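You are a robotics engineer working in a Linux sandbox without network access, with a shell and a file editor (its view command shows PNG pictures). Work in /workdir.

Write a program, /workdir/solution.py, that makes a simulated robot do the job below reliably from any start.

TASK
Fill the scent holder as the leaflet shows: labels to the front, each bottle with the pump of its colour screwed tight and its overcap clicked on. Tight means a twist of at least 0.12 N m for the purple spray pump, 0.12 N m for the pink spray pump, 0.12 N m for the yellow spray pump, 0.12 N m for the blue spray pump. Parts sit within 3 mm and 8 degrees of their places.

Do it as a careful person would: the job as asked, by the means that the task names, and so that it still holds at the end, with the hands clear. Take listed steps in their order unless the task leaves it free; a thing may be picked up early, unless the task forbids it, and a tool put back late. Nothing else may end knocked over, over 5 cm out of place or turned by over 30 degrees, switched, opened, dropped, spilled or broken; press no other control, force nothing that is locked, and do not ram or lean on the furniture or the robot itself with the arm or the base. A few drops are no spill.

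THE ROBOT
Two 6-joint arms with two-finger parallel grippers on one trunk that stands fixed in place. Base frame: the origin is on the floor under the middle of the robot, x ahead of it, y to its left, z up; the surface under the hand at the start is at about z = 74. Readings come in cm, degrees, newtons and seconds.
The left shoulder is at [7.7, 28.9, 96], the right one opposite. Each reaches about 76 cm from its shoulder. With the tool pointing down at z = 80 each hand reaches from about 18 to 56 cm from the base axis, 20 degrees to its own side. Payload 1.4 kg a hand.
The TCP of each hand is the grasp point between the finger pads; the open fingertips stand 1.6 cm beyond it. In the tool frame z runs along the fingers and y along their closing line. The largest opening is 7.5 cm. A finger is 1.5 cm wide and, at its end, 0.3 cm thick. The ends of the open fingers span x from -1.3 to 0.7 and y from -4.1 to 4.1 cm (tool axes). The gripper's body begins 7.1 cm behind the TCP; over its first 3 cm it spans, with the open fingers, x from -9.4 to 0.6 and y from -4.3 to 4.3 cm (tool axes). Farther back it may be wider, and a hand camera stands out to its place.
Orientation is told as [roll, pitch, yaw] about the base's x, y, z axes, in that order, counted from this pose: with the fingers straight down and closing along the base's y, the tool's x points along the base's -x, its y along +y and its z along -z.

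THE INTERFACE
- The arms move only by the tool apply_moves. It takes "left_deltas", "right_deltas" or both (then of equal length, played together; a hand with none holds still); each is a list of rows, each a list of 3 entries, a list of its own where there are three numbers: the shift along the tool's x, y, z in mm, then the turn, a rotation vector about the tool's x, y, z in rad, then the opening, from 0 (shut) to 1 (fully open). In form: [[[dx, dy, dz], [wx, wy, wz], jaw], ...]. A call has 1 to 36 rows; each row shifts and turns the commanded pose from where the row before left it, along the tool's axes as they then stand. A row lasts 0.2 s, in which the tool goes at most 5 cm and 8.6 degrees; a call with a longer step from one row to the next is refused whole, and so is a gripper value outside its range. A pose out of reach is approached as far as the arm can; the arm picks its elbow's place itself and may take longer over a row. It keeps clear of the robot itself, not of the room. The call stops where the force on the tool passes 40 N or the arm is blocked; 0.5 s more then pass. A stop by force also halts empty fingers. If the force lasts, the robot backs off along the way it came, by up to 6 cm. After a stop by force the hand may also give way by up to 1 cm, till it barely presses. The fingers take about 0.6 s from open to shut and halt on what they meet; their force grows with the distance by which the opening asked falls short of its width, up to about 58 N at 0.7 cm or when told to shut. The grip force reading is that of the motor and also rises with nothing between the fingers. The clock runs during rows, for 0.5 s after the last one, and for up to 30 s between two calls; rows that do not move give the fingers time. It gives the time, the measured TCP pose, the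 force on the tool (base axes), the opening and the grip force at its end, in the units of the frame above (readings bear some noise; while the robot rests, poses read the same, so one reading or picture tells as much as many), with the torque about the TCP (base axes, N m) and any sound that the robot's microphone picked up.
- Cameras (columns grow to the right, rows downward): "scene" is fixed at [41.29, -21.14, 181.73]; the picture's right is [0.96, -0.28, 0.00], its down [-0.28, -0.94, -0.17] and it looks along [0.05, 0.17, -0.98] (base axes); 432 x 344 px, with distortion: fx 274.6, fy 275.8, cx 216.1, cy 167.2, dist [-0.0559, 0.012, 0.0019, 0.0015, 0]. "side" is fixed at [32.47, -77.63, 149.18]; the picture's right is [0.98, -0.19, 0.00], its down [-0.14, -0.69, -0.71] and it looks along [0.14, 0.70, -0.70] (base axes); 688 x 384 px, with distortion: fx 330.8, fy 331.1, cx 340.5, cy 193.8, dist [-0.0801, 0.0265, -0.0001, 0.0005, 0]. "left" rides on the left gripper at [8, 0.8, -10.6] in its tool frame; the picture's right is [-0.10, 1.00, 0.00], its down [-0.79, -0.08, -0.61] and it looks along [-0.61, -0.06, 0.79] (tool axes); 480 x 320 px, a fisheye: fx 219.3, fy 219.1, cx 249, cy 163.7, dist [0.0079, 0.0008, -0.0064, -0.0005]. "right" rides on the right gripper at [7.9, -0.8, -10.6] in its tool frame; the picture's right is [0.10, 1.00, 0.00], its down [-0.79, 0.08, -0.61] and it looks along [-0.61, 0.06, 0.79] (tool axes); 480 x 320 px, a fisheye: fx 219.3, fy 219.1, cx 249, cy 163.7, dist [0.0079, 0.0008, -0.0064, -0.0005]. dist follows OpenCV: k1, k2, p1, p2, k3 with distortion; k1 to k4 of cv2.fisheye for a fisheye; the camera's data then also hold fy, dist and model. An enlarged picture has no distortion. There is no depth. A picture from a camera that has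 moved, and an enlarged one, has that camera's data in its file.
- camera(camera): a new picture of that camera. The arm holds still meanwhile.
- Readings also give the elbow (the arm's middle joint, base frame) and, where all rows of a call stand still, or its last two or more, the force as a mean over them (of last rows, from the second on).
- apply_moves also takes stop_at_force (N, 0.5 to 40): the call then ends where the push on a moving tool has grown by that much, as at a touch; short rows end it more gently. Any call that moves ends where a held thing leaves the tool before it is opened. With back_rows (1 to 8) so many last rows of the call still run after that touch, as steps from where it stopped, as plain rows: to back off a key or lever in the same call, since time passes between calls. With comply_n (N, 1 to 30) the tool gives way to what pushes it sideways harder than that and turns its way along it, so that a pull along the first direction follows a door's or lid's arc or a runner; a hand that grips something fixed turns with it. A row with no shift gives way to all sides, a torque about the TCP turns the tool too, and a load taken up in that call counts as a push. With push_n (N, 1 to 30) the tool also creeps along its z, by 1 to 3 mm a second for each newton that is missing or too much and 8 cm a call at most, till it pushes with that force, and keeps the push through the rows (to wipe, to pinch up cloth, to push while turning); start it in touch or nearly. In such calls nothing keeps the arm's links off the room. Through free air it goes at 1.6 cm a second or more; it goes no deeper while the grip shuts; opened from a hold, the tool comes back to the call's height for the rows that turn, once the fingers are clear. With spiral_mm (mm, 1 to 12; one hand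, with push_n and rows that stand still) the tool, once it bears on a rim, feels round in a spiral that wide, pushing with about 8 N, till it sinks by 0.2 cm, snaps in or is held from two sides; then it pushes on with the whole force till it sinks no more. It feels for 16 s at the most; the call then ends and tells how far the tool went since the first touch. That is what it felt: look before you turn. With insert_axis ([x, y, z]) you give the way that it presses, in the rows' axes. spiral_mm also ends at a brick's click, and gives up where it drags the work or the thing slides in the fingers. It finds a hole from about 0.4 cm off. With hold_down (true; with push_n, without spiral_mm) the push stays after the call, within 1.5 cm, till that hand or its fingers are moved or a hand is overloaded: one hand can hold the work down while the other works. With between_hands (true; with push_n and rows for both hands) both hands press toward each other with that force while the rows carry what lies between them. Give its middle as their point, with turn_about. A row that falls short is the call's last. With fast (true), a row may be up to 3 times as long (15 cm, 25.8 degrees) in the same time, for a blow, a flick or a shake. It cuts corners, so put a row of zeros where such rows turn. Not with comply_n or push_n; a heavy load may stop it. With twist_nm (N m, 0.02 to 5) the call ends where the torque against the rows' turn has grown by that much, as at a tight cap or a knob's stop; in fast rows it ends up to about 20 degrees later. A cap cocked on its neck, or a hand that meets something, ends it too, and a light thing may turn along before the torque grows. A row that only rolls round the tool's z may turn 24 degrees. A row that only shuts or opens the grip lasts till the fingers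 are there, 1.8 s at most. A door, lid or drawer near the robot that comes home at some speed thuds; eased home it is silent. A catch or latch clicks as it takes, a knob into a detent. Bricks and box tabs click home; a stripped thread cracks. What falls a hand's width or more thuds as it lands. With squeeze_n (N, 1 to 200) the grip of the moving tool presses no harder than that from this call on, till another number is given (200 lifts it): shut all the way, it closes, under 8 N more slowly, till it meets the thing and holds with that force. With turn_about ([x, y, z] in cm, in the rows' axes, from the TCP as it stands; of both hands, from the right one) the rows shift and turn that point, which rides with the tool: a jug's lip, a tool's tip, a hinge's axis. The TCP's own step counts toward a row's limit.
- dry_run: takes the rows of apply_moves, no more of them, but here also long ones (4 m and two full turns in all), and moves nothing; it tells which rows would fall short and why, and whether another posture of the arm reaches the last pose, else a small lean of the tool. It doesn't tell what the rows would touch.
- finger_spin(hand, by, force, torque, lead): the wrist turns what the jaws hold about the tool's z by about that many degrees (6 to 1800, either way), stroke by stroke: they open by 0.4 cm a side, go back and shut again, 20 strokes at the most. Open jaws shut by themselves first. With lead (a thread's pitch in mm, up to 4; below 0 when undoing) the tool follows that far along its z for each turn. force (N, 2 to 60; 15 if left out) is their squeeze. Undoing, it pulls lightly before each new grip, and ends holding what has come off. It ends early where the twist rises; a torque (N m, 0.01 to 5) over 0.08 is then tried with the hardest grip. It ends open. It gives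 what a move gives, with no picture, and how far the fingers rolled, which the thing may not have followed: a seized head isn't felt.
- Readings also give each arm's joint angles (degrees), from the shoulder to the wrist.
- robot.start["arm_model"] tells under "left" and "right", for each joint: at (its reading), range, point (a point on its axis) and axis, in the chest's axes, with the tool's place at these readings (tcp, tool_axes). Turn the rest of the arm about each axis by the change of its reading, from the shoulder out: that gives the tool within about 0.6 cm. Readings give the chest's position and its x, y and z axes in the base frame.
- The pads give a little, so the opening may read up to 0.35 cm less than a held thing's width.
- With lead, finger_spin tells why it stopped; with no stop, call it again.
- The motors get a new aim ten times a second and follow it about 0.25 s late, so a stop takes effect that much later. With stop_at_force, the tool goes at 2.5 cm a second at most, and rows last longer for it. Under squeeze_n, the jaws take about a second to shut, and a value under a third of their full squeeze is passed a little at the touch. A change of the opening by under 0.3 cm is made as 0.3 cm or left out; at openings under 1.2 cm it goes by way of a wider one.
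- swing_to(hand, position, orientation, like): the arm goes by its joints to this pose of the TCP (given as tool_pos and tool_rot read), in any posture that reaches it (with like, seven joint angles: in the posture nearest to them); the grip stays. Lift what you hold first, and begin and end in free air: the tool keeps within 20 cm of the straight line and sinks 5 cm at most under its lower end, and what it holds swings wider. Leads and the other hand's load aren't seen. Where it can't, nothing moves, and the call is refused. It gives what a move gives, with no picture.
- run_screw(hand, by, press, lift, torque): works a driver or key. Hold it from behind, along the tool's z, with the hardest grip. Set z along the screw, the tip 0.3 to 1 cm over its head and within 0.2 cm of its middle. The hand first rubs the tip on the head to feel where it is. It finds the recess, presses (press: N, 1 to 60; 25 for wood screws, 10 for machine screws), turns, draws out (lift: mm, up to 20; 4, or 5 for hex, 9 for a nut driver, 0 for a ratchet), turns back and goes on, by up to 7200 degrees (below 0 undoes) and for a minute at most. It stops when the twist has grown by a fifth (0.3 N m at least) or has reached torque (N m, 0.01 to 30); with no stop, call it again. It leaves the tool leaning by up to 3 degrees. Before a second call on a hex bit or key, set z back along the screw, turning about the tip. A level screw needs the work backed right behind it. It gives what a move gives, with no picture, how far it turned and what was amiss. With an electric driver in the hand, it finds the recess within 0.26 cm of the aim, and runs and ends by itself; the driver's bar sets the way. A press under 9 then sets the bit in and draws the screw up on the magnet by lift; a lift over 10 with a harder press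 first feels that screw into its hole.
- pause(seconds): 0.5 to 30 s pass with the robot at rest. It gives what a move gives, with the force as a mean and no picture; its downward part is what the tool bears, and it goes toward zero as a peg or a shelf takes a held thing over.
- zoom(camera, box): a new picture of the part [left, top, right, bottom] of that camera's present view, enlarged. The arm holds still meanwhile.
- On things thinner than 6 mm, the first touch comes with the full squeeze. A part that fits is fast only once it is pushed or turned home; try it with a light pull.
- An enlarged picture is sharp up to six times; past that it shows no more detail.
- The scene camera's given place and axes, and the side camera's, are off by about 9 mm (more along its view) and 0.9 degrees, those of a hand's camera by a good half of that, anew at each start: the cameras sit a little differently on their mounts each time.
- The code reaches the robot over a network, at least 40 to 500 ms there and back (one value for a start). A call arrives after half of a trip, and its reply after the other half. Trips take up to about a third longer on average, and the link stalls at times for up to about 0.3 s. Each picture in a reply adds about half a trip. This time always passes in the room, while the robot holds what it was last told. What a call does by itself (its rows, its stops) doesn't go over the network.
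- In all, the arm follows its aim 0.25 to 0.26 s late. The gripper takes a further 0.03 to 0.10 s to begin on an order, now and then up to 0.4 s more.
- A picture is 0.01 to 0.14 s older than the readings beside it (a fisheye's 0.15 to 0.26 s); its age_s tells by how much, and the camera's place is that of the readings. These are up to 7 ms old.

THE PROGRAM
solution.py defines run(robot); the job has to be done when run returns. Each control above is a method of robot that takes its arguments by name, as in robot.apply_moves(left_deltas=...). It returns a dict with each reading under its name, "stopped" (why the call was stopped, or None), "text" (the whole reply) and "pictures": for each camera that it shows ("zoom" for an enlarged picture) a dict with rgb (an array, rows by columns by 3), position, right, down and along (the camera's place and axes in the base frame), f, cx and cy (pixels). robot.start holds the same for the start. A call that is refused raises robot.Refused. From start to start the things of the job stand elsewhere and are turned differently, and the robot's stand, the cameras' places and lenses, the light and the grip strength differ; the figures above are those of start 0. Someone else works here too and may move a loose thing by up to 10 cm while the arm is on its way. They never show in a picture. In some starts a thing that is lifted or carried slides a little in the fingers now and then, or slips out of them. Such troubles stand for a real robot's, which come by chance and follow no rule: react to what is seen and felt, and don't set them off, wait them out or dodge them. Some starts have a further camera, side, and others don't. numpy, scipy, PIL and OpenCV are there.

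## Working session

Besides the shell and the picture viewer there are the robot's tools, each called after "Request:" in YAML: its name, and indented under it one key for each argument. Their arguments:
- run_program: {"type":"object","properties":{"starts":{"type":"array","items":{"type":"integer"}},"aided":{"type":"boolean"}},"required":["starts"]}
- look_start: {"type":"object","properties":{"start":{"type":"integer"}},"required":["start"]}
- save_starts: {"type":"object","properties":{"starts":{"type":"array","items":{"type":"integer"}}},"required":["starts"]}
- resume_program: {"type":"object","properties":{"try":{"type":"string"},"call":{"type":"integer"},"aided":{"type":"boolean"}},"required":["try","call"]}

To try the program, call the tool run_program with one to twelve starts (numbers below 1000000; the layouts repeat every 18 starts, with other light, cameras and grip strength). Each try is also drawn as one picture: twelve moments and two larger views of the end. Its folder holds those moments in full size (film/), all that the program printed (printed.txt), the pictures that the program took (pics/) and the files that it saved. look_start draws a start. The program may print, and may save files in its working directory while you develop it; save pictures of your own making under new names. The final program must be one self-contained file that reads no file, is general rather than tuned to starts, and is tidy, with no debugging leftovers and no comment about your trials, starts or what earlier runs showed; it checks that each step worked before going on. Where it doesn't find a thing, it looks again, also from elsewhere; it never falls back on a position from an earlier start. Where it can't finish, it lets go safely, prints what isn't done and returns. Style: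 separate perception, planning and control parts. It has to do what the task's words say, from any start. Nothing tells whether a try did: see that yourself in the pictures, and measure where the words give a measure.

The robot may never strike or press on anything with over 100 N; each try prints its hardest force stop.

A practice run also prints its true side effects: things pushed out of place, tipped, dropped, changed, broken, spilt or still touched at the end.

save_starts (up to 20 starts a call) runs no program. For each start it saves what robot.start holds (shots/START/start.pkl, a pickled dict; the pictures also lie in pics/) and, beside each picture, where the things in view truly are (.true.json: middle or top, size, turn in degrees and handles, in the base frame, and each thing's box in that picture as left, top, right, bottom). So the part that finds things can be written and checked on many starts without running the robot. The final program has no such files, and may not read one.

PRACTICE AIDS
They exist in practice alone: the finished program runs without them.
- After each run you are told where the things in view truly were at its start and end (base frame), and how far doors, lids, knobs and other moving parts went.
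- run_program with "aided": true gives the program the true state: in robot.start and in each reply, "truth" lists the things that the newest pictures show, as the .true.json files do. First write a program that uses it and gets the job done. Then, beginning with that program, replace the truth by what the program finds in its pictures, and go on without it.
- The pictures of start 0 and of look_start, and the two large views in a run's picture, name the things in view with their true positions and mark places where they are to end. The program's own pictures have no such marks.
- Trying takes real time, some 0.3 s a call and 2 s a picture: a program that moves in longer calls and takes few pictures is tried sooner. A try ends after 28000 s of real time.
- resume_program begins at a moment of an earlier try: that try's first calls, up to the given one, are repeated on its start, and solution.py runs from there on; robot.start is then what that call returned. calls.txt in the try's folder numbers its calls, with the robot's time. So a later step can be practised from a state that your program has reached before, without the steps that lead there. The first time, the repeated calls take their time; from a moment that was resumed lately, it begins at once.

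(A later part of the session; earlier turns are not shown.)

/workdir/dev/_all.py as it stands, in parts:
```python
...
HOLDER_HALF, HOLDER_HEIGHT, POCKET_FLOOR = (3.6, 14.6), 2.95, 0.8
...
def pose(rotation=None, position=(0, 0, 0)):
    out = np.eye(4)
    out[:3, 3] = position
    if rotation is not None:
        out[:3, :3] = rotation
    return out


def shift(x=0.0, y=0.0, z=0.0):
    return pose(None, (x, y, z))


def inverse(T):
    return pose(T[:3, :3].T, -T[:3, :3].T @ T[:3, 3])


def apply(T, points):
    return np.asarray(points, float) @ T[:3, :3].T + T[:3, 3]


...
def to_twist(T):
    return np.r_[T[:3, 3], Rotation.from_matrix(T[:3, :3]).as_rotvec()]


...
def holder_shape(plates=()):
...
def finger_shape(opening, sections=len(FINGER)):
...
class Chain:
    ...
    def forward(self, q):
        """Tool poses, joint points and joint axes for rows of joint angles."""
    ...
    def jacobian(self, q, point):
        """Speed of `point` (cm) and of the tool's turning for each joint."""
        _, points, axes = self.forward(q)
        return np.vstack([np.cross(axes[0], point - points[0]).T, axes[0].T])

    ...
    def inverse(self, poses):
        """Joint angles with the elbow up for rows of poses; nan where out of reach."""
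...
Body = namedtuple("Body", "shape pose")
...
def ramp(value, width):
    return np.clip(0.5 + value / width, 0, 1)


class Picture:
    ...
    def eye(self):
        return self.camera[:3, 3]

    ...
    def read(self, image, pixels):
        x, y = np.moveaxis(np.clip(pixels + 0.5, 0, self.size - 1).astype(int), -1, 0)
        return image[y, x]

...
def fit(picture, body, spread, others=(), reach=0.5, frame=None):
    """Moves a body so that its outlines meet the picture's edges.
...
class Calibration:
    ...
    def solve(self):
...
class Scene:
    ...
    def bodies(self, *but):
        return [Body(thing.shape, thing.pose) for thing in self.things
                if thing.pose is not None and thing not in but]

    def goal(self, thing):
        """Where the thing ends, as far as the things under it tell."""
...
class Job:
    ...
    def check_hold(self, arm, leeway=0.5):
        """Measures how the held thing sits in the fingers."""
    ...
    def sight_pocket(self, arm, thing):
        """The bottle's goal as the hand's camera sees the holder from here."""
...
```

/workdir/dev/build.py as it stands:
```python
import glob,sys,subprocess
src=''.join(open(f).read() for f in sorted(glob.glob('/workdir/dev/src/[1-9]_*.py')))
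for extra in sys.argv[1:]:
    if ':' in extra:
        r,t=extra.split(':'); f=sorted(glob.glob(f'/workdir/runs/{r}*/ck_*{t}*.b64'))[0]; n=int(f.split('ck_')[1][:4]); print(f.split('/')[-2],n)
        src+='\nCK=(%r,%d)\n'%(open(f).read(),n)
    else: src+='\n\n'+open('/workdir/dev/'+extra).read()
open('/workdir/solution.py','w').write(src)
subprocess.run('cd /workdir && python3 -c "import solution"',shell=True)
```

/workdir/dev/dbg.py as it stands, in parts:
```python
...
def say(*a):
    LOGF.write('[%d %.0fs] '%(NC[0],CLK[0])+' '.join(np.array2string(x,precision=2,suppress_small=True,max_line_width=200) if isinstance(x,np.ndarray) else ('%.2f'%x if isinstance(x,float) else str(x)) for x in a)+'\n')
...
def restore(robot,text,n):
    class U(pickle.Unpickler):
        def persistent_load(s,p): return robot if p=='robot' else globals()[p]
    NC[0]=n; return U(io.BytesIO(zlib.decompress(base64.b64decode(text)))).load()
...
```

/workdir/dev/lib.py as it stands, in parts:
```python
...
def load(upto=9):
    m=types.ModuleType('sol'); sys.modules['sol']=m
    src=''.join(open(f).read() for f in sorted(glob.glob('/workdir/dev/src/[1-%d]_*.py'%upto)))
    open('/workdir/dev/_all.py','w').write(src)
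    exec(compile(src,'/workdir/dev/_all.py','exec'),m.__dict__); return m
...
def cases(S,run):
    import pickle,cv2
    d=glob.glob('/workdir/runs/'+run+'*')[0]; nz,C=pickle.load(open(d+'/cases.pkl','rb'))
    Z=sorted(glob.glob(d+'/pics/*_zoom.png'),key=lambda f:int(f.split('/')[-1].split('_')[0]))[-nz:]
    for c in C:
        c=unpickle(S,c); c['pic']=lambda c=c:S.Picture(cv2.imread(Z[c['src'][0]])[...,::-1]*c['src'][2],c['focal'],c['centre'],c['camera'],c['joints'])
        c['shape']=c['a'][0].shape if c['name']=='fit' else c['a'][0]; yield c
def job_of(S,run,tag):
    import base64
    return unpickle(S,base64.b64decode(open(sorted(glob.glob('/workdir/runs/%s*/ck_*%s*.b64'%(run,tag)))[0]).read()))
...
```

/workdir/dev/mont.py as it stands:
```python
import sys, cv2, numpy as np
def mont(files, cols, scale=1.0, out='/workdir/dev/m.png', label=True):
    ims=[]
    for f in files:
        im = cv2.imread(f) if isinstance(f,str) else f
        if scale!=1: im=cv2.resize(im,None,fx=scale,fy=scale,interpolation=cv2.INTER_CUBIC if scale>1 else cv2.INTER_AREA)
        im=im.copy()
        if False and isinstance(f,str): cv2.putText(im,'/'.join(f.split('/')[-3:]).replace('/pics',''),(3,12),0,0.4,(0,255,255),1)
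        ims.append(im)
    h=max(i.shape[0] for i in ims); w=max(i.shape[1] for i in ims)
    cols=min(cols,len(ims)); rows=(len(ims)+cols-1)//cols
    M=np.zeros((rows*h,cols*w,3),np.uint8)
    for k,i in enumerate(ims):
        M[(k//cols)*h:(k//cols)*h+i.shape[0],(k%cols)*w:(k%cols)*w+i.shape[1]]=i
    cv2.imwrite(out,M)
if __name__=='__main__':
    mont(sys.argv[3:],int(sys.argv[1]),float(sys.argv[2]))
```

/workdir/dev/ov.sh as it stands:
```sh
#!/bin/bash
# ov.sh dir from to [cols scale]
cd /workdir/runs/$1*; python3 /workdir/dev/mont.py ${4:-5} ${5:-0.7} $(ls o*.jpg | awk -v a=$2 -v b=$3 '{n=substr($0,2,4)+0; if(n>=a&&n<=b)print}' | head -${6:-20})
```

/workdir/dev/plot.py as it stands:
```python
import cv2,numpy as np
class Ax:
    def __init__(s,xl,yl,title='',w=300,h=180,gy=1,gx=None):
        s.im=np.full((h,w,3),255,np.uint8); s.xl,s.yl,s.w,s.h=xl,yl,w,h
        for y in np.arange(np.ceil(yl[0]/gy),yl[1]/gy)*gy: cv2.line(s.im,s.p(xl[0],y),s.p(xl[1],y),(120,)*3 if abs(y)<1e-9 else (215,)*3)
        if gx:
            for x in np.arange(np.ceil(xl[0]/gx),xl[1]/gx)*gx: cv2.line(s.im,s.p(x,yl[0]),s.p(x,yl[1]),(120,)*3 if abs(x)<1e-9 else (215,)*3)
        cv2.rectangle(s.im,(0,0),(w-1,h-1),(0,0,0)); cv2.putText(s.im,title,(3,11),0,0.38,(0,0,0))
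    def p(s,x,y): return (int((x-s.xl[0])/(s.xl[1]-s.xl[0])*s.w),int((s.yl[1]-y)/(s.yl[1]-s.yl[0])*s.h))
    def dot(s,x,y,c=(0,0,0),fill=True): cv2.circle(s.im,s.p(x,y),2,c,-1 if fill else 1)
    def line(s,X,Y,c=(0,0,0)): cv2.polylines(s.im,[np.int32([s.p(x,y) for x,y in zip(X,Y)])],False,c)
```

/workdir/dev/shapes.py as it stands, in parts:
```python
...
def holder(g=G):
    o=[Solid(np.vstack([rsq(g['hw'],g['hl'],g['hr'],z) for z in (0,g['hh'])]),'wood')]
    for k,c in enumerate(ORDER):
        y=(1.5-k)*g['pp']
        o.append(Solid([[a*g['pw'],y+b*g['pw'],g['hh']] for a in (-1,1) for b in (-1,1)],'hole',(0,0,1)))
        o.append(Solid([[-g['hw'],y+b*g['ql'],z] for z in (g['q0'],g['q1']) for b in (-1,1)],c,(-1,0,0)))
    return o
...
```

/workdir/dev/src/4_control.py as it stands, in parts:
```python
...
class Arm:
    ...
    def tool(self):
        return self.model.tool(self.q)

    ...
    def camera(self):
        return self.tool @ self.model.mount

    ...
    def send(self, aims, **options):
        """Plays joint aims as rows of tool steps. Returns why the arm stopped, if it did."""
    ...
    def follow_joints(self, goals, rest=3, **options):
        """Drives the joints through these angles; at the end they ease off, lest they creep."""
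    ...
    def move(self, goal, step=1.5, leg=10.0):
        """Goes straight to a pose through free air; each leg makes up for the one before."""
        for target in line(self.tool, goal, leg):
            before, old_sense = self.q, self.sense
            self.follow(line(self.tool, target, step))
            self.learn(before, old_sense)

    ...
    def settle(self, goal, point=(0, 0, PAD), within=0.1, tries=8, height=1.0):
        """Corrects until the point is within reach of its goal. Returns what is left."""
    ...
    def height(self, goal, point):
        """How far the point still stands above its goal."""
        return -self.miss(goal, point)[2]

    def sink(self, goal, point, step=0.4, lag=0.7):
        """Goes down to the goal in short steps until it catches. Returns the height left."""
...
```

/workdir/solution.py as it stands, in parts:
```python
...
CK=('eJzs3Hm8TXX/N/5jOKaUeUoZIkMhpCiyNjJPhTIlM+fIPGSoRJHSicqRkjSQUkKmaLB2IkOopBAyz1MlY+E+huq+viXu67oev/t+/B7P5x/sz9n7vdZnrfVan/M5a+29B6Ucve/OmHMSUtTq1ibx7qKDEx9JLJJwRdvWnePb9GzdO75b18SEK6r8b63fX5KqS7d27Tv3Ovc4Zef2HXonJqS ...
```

```bash
cd /workdir/dev && grep -v 'TRY\|trace' ../runs/029_start7/log.txt | sed -n '5,60p' | cut -c1-150; ./ov.sh 029_start7 170 250 4 0.85 12
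```

```text
[152 264s]     search yellow 0.94 xyz [51.89 28.89 73.91] yaw 69.5 lean 0.5
[152 264s] yellow bottle [ 5.6   0.    0.   -6.18] left True xyz [-0.  -0.4  6.4] head 90 lean 30 xyz [48.62 -4.83 74.8 ] yaw -90.2 lean 0.0
[152 264s] pick left yellow bottle xyz [-0.  -0.4  6.4] head 90 lean 30
[152 264s] go left xyz [51.7 28.5 87.4] head 70 lean 30
[155 269s]     search yellow 0.88 xyz [51.91 29.18 73.89] yaw -20.4 lean 0.6
[156 271s]     settle [ 0.03  0.31 -0.09] -> [-0.06 -0.13 -0.17] 0.15 in 1
[158 274s]     settle [ 0.05  0.13 -0.22] -> [-0.01 -0.03  0.1 ] 0.10 in 1
[159 274s]     search yellow 0.84 xyz [51.99 29.05 73.89] yaw -21.1 lean 0.4
[161 278s]     settle [ 0.05 -0.13  0.1 ] -> [0.06 0.02 0.07] 0.09 in 2
[163 280s]     fit yellow 0.74 xyz [51.99 29.06 73.86] yaw -21.3 lean 0.6
[168 290s]     fit yellow 0.90 xyz [52.03 29.   80.9 ] yaw -21.0 lean 0.5
[168 290s] go left xyz [48.3 -4.8 87.3] head -0 lean 30
[170 299s] CHECKPOINT over
[172 302s]     fit yellow 0.89 xyz [48.6  -4.59 76.73] yaw -89.9 lean 0.8
[173 302s]     fit wood 0.98 xyz [48.58 -1.26 73.99] yaw -0.2 lean 0.6
[175 306s]     settle [ 0.02 -0.3   0.4 ] -> [ 0.03  0.01 -0.04] 0.05 in 2
[182 315s]     fit yellow 0.30 xyz [48.57 -4.76 74.84] yaw -90.2 lean 0.6
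[183 315s]     fit yellow 0.88 xyz [48.61 -4.88 76.52] yaw -90.1 lean 1.9
[183 315s]    EASED True [ 0.03 -0.01  1.74] 1.87
[185 319s]     settle [-0.15  0.19 -0.36] -> [ 0.03  0.05 -0.1 ] 0.11 in 2
[189 325s]     fit yellow 0.90 xyz [48.58 -5.12 77.77] yaw -90.4 lean 1.0
[190 325s]     fit wood 0.98 xyz [48.6  -1.27 74.02] yaw -0.2 lean 0.7
[198 338s]     settle [-0.05  0.2  -0.62] -> [-0.    0.1  -0.06] 0.11 in 8
[205 348s]     fit yellow 0.26 xyz [48.67 -4.68 74.78] yaw -90.3 lean 0.6
[206 348s]     fit yellow 0.88 xyz [48.71 -4.87 76.48] yaw -91.5 lean 2.2
[206 348s]    EASED True [0.11 0.01 1.68] 2.20
[209 353s]     settle [ 0.19  0.21 -0.19] -> [-0.1  -0.02 -0.02] 0.10 in 3
[213 359s]     fit yellow 0.89 xyz [48.7  -4.64 78.01] yaw -88.7 lean 1.4
[214 359s]     fit wood 0.98 xyz [48.56 -1.25 73.98] yaw -0.1 lean 0.7
[217 364s]     settle [-0.28 -0.24 -0.87] -> [-0.06 -0.02 -0.08] 0.07 in 3
[224 374s]     fit yellow 0.90 xyz [48.61 -4.65 74.76] yaw -90.1 lean 0.6
[224 374s]    EASED True [ 0.04  0.21 -0.  ] 0.59
[227 379s]     settle [-0.02  0.23 -1.84] -> [0.07 0.05 0.06] 0.10 in 3
[231 385s]     fit yellow 0.88 xyz [48.57 -4.7  77.61] yaw -89.9 lean 1.3
[232 385s]     fit wood 0.99 xyz [48.67 -1.21 74.06] yaw -0.0 lean 0.6
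[237 394s]     settle [-0.16 -0.1  -0.41] -> [ 0.01  0.02 -0.1 ] 0.06 in 5
[245 405s]     fit yellow 0.26 xyz [48.86 -4.86 74.79] yaw -90.0 lean 0.7
[246 405s]     fit yellow 0.27 xyz [48.79 -4.78 76.6 ] yaw -91.1 lean 3.0
[246 405s]    EASED False [0.  0.  1.7] 0.60
[250 412s]     settle [0.38 0.09 0.01] -> [ 0.04 -0.01  0.13] 0.13 in 4
[254 418s]     fit yellow 0.31 xyz [48.61 -4.59 77.61] yaw -89.5 lean 2.0
[254 418s] Traceback (most recent call last):
  File "solution.py", line 1656, in run
    try: main(Spy(robot))
         ~~~~^^^^^^^^^^^^
  File "solution.py", line 1671, in run
    job.check_hold(arm); goal = job.sight_pocket(arm, b); foot=job.in_hand[:3,3]
    ~~~~~~~~~~~~~~^^^^^
  File "solution.py", line 1494, in check_hold
    raise Setback(f"the {thing} does not sit in the fingers as it should")
<run_path>.Setback: the yellow bottle does not sit in the fingers as it should

[254 418s] END real 326 s
```

View /workdir/dev/m.png

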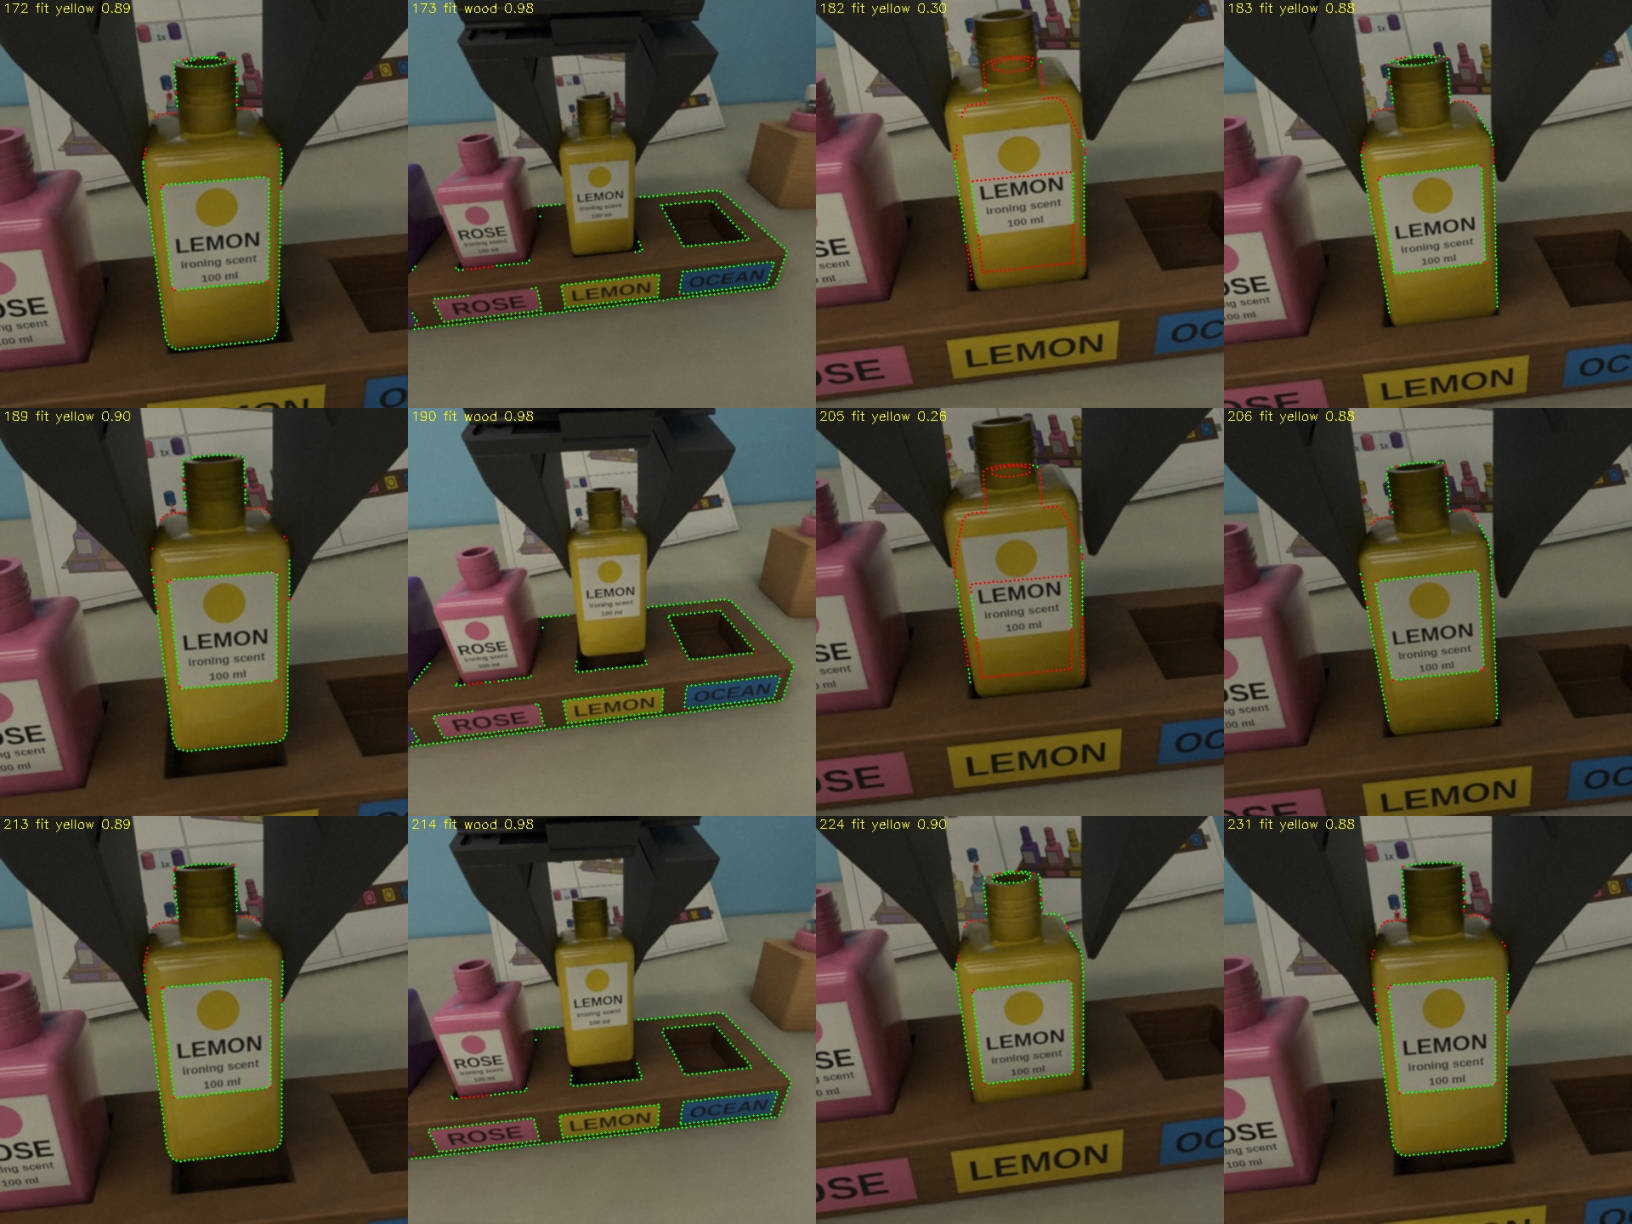

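```bash
cd /workdir/dev && cat > /tmp/t.py <<'EOF'
exec(open('bundle.py').read())
job=job_of(S,'029_start7','over'); sc=job.scene; m=job.calibration.models['left']; b=sc.bottles['yellow']; goal=sc.goal(b)
for c in cases(S,'029_start7'):
    if c['n']<172 or c['r'].pose is None: continue
    p=c['pic']()
    if c['name']=='fit' and c['shape'][0].paint=='yellow' and c['r'].score>.5: b.pose=c['r'].pose
    o=[*sc.bodies(sc.holder),Body(finger_shape(4.1),m.tool(p.joints))]
    f=fit(p,Body(holder_shape(tuple(sc.order)),sc.holder.pose),(0.6, 0.6, 0.5, 0.7, 0.7, 1.5),o,0.7,shift(*goal[:3,3]))
    G=f.pose@inverse(sc.holder.pose)@goal; rim=apply(G,(0,0,2.15))
    print(c['n'],c['shape'][0].paint,'%.2f'%f.score,rim,np.degrees(to_twist(f.pose)[3:]),'q',np.degrees(p.joints)[[0,4,5]],'rel',apply(inverse(G),b.pose[:3,3]))
EOF
python3 - < /tmp/t.py
```

```text
172 yellow 0.99 [48.601 -4.868 76.937] [ 0.265  0.576 -0.114] q [ 42.116 109.041  39.079] rel [-0.277 -0.002  1.937]
173 wood 0.98 [48.601 -4.873 76.926] [ 0.228  0.603 -0.158] q [ 42.116 109.039  39.077] rel [-0.283 -0.003  1.948]
182 yellow 0.99 [48.692 -4.744 76.929] [ 0.211  0.624 -0.081] q [ 41.957 108.165  39.048] rel [-0.153 -0.093  1.945]
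183 yellow 1.00 [48.688 -4.745 76.934] [ 0.233  0.633 -0.045] q [ 41.957 108.167  39.05 ] rel [ 0.137 -0.076  1.732]
189 yellow 0.99 [48.628 -4.871 76.963] [ 0.118  0.651 -0.281] q [ 42.805 109.569  39.608] rel [ 0.248 -0.06   2.962]
190 wood 0.98 [48.625 -4.88  76.952] [ 0.226  0.628 -0.175] q [ 42.805 109.569  39.608] rel [ 0.237 -0.057  2.973]
205 yellow 0.98 [48.66  -4.761 76.933] [ 0.189  0.627 -0.087] q [ 42.519 109.456  39.563] rel [ 0.357 -0.093  2.992]
206 yellow 1.00 [48.645 -4.762 76.937] [ 0.213  0.666 -0.046] q [ 42.526 109.459  39.57 ] rel [0.107 0.067 1.694]
213 yellow 0.93 [48.661 -4.897 76.954] [ 0.109  0.568 -0.249] q [ 42.046 109.4    39.306] rel [-0.262  0.028  3.204]
214 wood 0.98 [48.589 -4.866 76.911] [ 0.292  0.648 -0.118] q [ 42.053 109.403  39.312] rel [-0.234  0.099  3.247]
224 yellow 0.99 [48.689 -4.755 76.905] [ 0.233  0.626 -0.044] q [ 42.684 110.052  38.349] rel [-0.096 -0.055  0.002]
231 yellow 1.00 [48.685 -4.808 77.028] [ 0.156  0.595 -0.008] q [ 42.313 108.999  39.665] rel [-0.113 -0.123  2.726]
232 wood 0.99 [48.695 -4.815 77.002] [ 0.151  0.581 -0.023] q [ 42.312 108.997  39.667] rel [-0.121 -0.132  2.752]
245 yellow 0.96 [48.654 -4.79  76.943] [ 0.214  0.611 -0.099] q [ 42.633 109.296  39.63 ] rel [-0.096 -0.093  2.811]
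246 yellow 0.93 [48.649 -4.79  76.945] [ 0.215  0.653 -0.081] q [ 42.633 109.296  39.63 ] rel [-0.096 -0.088  2.809]
254 yellow 1.00 [48.782 -4.689 77.026] [0.088 0.597 0.155] q [ 42.234 109.215  39.575] rel [ 0.005 -0.219  2.727]
```

```bash
cd /workdir/dev && cat > x9.py <<'EOF'
def wiggle(arm,target,point,radius,push,n=8,turns=1.25):
    scale=np.array([1,1,1,7,7,7]); J=scale[:,None]*arm.chain.jacobian(arm.q,apply(arm.tool,point))
    J[:,1]=0; inv=np.linalg.solve(J.T@J+2*np.eye(6),J.T)
    miss=scale*arm.miss(target,point); miss[2]=-push
    a=np.arange(1,int(n*turns)+1)*2*np.pi/n; r=radius*np.minimum(1,np.arange(1,len(a)+1)/2)
    goals=[arm.q+inv@(miss+[x,y,0,0,0,0]) for x,y in zip([*r*np.cos(a),0],[*r*np.sin(a),0])]
    arm.follow_joints(goals,2)
@guarded
def run(robot):
    job=restore(robot,*CK); sc=job.scene; b=job.held; arm=job.arms['left']
    depth = HOLDER_HEIGHT - POCKET_FLOOR; goal=sc.goal(b)
    arm.move(shift(z=depth + 2.0) @ goal @ inverse(job.in_hand),0.5)
    for ahead,aside in ((0,0),(-.25,0),(.25,0),(0,.25),(0,-.25),(.2,.2),(-.2,.2),(.2,-.2),(-.2,-.2),(0,0),(.35,0),(0,-.35)):
        arm.move(shift(z=depth + 0.7) @ goal @ inverse(job.in_hand),0.4)
        job.check_hold(arm); goal = job.sight_pocket(arm, b); foot=job.in_hand[:3,3]
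        along = arm.camera[:2, 2] / np.linalg.norm(arm.camera[:2, 2]); side=along[::-1]*[-1,1]; tool=goal@inverse(job.in_hand)
        target=shift(*ahead*along+aside*side)@tool
        def off(): m=-arm.miss(tool,foot); return np.r_[m[:2]@along,m[:2]@side,m[2],np.degrees(m[3:])]
        arm.settle(shift(z=depth+0.1)@target,foot,0.1,height=0.4)
        h=arm.sink(shift(z=1.0)@target,foot,0.3,0.4)+1; say('TRY',ahead,aside,off(),arm.force)
        for r in (.3,.45,.6,.8):
            if h<1.4: break
            wiggle(arm,target,foot,r,0.35); h=arm.height(target,foot); say('   WIG',r,off(),arm.force)
        if h<1.4: say('   IN',arm.sink(tool,foot),off(),arm.force)
EOF
python3 build.py dbg.py x9.py 029_start7:over
```

```text
029_start7 170
```

Request:
resume_program:
  try: "029_start7"
  call: 170

```text
start 7: the program ran to its end; ended at 639 s after 181 calls; force stops 0; side effects: scent yellow is still touched; picture: runs/030_start7/film.png
truly, at the start (base frame, cm): purple scent bottle middle [62.0, 29.2, 78.9], turned -67.0 degrees; pink scent bottle middle [33.8, 14.1, 78.9], turned 148.0 degrees; yellow scent bottle middle [51.4, 29.1, 78.9], turned -20.0 degrees; blue scent bottle middle [51.7, 21.2, 78.9], turned 110.0 degrees; purple spray pump middle [52.8, -36.0, 80.0], turned -97.0 degrees; purple overcap middle [33.9, -17.8, 75.5], turned -65.0 degrees; pink spray pump middle [54.1, -24.9, 80.0], turned -97.0 degrees; pink overcap middle [38.9, -35.9, 75.5], turned -63.0 degrees; yellow spray pump middle [52.1, -41.6, 80.0], turned -97.0 degrees; yellow overcap middle [38.3, -23.9, 75.5], turned -83.0 degrees; blue spray pump middle [53.4, -30.5, 80.0], turned -97.0 degrees; blue overcap middle [43.4, -41.7, 75.5], turned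 -103.0 degrees; pump stand middle [53.1, -33.3, 77.7], turned -97.0 degrees
truly, at the end (base frame, cm): purple scent bottle middle [48.1, 9.7, 79.7], turned -90.0 degrees; pink scent bottle middle [48.0, 2.6, 79.7], turned -90.0 degrees; yellow scent bottle middle [48.1, -4.8, 81.5], turned -90.0 degrees; blue scent bottle middle [51.7, 21.2, 78.9], turned 110.0 degrees; purple spray pump middle [52.8, -36.0, 80.0], turned -97.0 degrees; purple overcap middle [33.9, -17.8, 75.5], turned -65.0 degrees; pink spray pump middle [54.1, -24.9, 80.0], turned -97.0 degrees; pink overcap middle [38.9, -35.9, 75.5], turned -63.0 degrees; yellow spray pump middle [52.1, -41.6, 80.0], turned -97.0 degrees; yellow overcap middle [38.3, -23.9, 75.5], turned -83.0 degrees; blue spray pump middle [53.4, -30.5, 80.0], turned -97.0 degrees; blue overcap middle [43.4, -41.7, 75.5], turned -103.0 degrees; pump stand middle [53.1, -33.3, 77.7], turned -97.0 degrees; leaflet middle [79.2, -9.4, 87.3], turned -73.0 degrees
```

```bash
cd /workdir/dev && grep -A30 Traceback ../runs/030_start7/log.txt; grep 'TRY\|WIG\| IN\|TEXT\|STOP' ../runs/030_start7/log.txt | cut -c1-220
```

```text
[186 323s] TRY 0 0 [ 0.07 -0.2   1.76 -0.31 -0.38 -0.  ] [-5.8  6.  -0.3]
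[187 327s]    WIG 0.30 [ 0.05 -0.16  1.75 -0.31 -0.43 -0.07] [ 2.6 -1.7  2.1]
[188 330s]    WIG 0.45 [ 0.06 -0.19  1.76 -0.39 -0.51 -0.29] [ 4.5 -5.2  2.9]
[189 334s]    WIG 0.60 [ 0.11 -0.2   1.77 -0.39 -0.74 -0.45] [ 4.4 -3.7  0.7]
[190 337s]    WIG 0.80 [ 0.19 -0.18  1.75 -0.57 -0.75 -0.28] [ 4.  -5.1  0.5]
[203 356s] TRY -0.25 0 [-0.03 -0.27  1.84 -0.33 -0.44 -0.06] [ 1.5 -1.5  1.6]
[204 359s]    WIG 0.30 [-0.12 -0.2   1.74 -0.17 -0.26 -0.35] [-1.2  0.8  0.4]
[205 363s]    WIG 0.45 [-0.13 -0.2   1.74 -0.18 -0.26 -0.35] [ 0.8 -1.1  1.6]
[206 366s]    WIG 0.60 [-0.11 -0.22  1.76 -0.17 -0.3  -0.45] [-1.5  3.1 -1.8]
[207 370s]    WIG 0.80 [-0.02 -0.22  1.77 -0.24 -0.41 -0.4 ] [-0.6  2.4 -1.5]
[217 384s] TRY 0.25 0 [0.14 0.13 0.69 0.42 0.42 0.12] [-3.7  2.5 -2. ]
[219 387s]    IN -0.02 [-0.03  0.13 -0.02  0.34  0.38  0.11] [-0.7  2.2 -0.7]
[228 400s] TRY 0 0.25 [ 0.23  0.09  1.68 -0.12 -0.23  0.12] [-2.7  0.6  2.8]
[229 404s]    WIG 0.30 [ 0.19  0.02  1.7  -0.21 -0.19  0.04] [-0.4  1.   1.5]
[230 407s]    WIG 0.45 [ 0.15  0.01  1.71 -0.2  -0.13 -0.18] [ 0.4 -1.3  1.3]
[231 410s]    WIG 0.60 [ 0.21  0.04  1.73 -0.21 -0.25 -0.02] [1.1 0.  1.4]
[232 414s]    WIG 0.80 [ 0.16 -0.01  1.74 -0.22 -0.14 -0.39] [-0.2  0.3 -0.1]
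[240 425s] TRY 0 -0.25 [ 0.   -0.16  1.7   0.31 -0.13  0.08] [0.7 0.1 3.2]
[241 428s]    WIG 0.30 [-0.03 -0.22  1.71  0.33 -0.18 -0.1 ] [ 0.8 -0.1  1.7]
[242 432s]    WIG 0.45 [-0.01 -0.23  1.72  0.26 -0.36 -0.28] [ 2.9 -2.5  2.1]
[243 435s]    WIG 0.60 [ 0.03 -0.25  1.72  0.27 -0.46 -0.46] [ 2.6 -2.4  1.9]
[244 438s]    WIG 0.80 [ 0.16 -0.23  1.73  0.13 -0.62 -0.37] [-1.5  2.2  0.5]
[253 450s] TRY 0.20 0.20 [ 0.22  0.12  1.7  -0.08  0.05 -0.21] [ 3.1 -4.   4.7]
[254 454s]    WIG 0.30 [ 0.23  0.09  1.7   0.12 -0.38  0.06] [-0.4  0.2  0.5]
[255 457s]    WIG 0.45 [ 0.15 -0.    1.68  0.06 -0.33 -0.07] [ 2.  -3.9  2.4]
[256 461s]    WIG 0.60 [ 0.19 -0.01  1.69 -0.03 -0.31 -0.06] [-0.5  0.1 -0.1]
[257 464s]    WIG 0.80 [ 0.16 -0.06  1.71  0.   -0.35 -0.3 ] [ 0.9 -1.6  1.2]
[272 486s] TRY -0.20 0.20 [-0.09  0.12  1.72 -0.14 -0.13  0.11] [-0.4  0.7  0.1]
[273 490s]    WIG 0.30 [-0.19 -0.02  1.72 -0.14 -0.19 -0.17] [-0.6  0.   0.5]
[274 493s]    WIG 0.45 [-0.16  0.08  1.47 -0.12 -0.21 -0.17] [-2.2  2.1 -0.9]
[275 497s]    WIG 0.60 [-0.08  0.    1.33 -0.31 -0.42 -0.17] [-2.7  1.9 -0.1]
[279 503s]    IN -0.07 [ 0.03  0.05 -0.07  0.05  0.08  0.13] [-1.4  3.  -0.6]
[292 523s] TRY 0.20 -0.20 [-0.09 -0.    0.59  0.75  0.78 -0.07] [-6.6  5.3 -1.1]
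[294 526s]    IN -0.00 [-0.09 -0.   -0.    0.44  0.43 -0.08] [ 6.1 -6.3 -0.2]
[304 541s] TRY -0.20 -0.20 [-0.12 -0.32  1.74 -0.28 -0.22  0.03] [-2.6  3.2 -0.2]
[305 544s]    WIG 0.30 [-0.12 -0.31  1.75 -0.33 -0.4   0.04] [ 4.8 -2.7  2.9]
[306 548s]    WIG 0.45 [-0.1  -0.31  1.76 -0.5  -0.62 -0.24] [-0.7  0.  -0.6]
[307 551s]    WIG 0.60 [-0.04 -0.32  1.78 -0.56 -0.93 -0.12] [ 0.   0.7 -1.7]
[308 555s]    WIG 0.80 [ 0.04 -0.3   1.78 -0.64 -1.18 -0.14] [ 0.4  0.7 -1.2]
[317 567s] TRY 0 0 [ 0.19 -0.09  1.73 -0.09 -0.26  0.08] [-4.7  4.7  1.4]
[318 570s]    WIG 0.30 [ 0.12 -0.16  1.76 -0.21 -0.23  0.07] [ 2.  -2.5  3. ]
[319 574s]    WIG 0.45 [ 0.13 -0.18  1.76 -0.21 -0.27 -0.03] [ 2.4 -1.8  2. ]
[320 577s]    WIG 0.60 [ 0.16 -0.19  1.77 -0.27 -0.29  0.06] [-1.9  2.1 -0.5]
[321 581s]    WIG 0.80 [ 0.11 -0.25  1.75 -0.25 -0.26 -0.2 ] [ 1.  -2.1  1.2]
[330 593s] TRY 0.35 0 [ 0.5  -0.03  2.08 -0.01 -0.14  0.07] [-4.2  3.8 -0.1]
[331 596s]    WIG 0.30 [ 0.49 -0.05  2.1  -0.04 -0.16  0.06] [-1.7  2.6 -0.5]
[332 600s]    WIG 0.45 [ 0.67 -0.27  2.08 -0.5  -0.52 -0.01] [-1.1  0.5  1.4]
[333 603s]    WIG 0.60 [ 0.75 -0.34  2.08 -0.56 -0.76 -0.02] [ 1.3 -1.4 -0.4]
[334 606s]    WIG 0.80 [ 0.76 -0.31  2.09 -0.48 -0.79  0.01] [-1.8  2.1 -1.1]
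[347 625s] TRY 0 -0.35 [-0.12 -0.22  1.71  0.49  0.23 -0.03] [-3.1  4.   1.4]
[348 629s]    WIG 0.30 [ 0.01 -0.17  1.73  0.51  0.04 -0.29] [ 0.6 -0.6  2.1]
[349 632s]    WIG 0.45 [-0.   -0.23  1.74  0.5  -0.06 -0.25] [ 1.6 -1.   1.9]
[350 636s]    WIG 0.60 [ 0.01 -0.24  1.74  0.36 -0.21 -0.26] [ 1.3 -0.7  3.7]
[351 639s]    WIG 0.80 [ 0.2  -0.22  1.75  0.39 -0.48 -0.4 ] [-2.   2.9  1.6]
```

```bash
cd /workdir/dev && cat > x10.py <<'EOF'
@guarded
def run(robot):
    job=restore(robot,*CK); sc=job.scene; arm=job.arms['left']
    arm.move(shift(z=3)@arm.tool); out=[]
    for pair in ((0,1),(2,4),(3,5)):
        e=np.zeros(6); e[list(pair)]=1; q0=arm.q.copy(); rest=q0+arm.bias; arm.send([rest]*3); q0=arm.q.copy()
        T0=arm.chain.forward(q0)[0][0]; p0=np.array(arm.reading['left_tool_pos']); J=arm.chain.jacobian(q0,T0[:3,3])
        a=np.zeros(6); step=np.radians([.06,.1,.1,.1,.1,.1])
        for sense in (1,-1,1):
            a=(arm.q-q0+sense*0.6*arm.band)*e
            for k in range(26):
                a=a+sense*step*e; arm.send([rest+a]*3)
                out.append((pair,sense,a.copy(),arm.q-q0,np.array(arm.reading['left_tool_pos'])-p0,J,np.array(arm.reading['left_mean force']) if 'left_mean force' in arm.reading else arm.force))
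    pickle.dump(out,open('ramp.pkl','wb'))
EOF
python3 build.py dbg.py x10.py 029_start7:over
```

```text
029_start7 170
```

Request:
resume_program:
  try: "029_start7"
  call: 170

```text
start 7: the program ran to its end; ended at 589 s after 238 calls; force stops 0; side effects: scent yellow is still touched; picture: runs/031_start7/film.png
truly, at the start (base frame, cm): purple scent bottle middle [62.0, 29.2, 78.9], turned -67.0 degrees; pink scent bottle middle [33.8, 14.1, 78.9], turned 148.0 degrees; yellow scent bottle middle [51.4, 29.1, 78.9], turned -20.0 degrees; blue scent bottle middle [51.7, 21.2, 78.9], turned 110.0 degrees; purple spray pump middle [52.8, -36.0, 80.0], turned -97.0 degrees; purple overcap middle [33.9, -17.8, 75.5], turned -65.0 degrees; pink spray pump middle [54.1, -24.9, 80.0], turned -97.0 degrees; pink overcap middle [38.9, -35.9, 75.5], turned -63.0 degrees; yellow spray pump middle [52.1, -41.6, 80.0], turned -97.0 degrees; yellow overcap middle [38.3, -23.9, 75.5], turned -83.0 degrees; blue spray pump middle [53.4, -30.5, 80.0], turned -97.0 degrees; blue overcap middle [43.4, -41.7, 75.5], turned -103.0 degrees; pump stand middle [53.1, -33.3, 77.7], turned -97.0 degrees
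truly, at the end (base frame, cm): purple scent bottle middle [48.1, 9.7, 79.7], turned -90.0 degrees; pink scent bottle middle [48.0, 2.6, 79.7], turned -90.0 degrees; yellow scent bottle middle [46.2, -3.8, 84.8], turned -91.0 degrees; blue scent bottle middle [51.7, 21.2, 78.9], turned 110.0 degrees; purple spray pump middle [52.8, -36.0, 80.0], turned -97.0 degrees; purple overcap middle [33.9, -17.8, 75.5], turned -65.0 degrees; pink spray pump middle [54.1, -24.9, 80.0], turned -97.0 degrees; pink overcap middle [38.9, -35.9, 75.5], turned -63.0 degrees; yellow spray pump middle [52.1, -41.6, 80.0], turned -97.0 degrees; yellow overcap middle [38.3, -23.9, 75.5], turned -83.0 degrees; blue spray pump middle [53.4, -30.5, 80.0], turned -97.0 degrees; blue overcap middle [43.4, -41.7, 75.5], turned -103.0 degrees; pump stand middle [53.1, -33.3, 77.7], turned -97.0 degrees; leaflet middle [79.2, -9.4, 87.3], turned -73.0 degrees
```

```bash
cd /workdir/dev && cat > /tmp/t.py <<'EOF'
import pickle,numpy as np
from plot import Ax; from mont import mont
O=pickle.load(open('../runs/031_start7/ramp.pkl','rb')); A=[]
for j in range(6):
    D=[o for o in O if j in o[0]]; a=Ax((-4,4.5),(-1.5,3),'joint %d: q vs aim (deg)'%j,600,420,0.5,1); A.append(a)
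    X=[np.degrees(o[2][j]) for o in D]; Y=[np.degrees(o[3][j]) for o in D]; a.line(X,Y,(150,150,150))
    for k,(x,y,o) in enumerate(zip(X,Y,D)): a.dot(x,y,[(0,0,255),(255,0,0),(0,150,0)][k//26])
mont([a.im for a in A],3)
EOF
python3 - < /tmp/t.py
```

```text
(no output)
```

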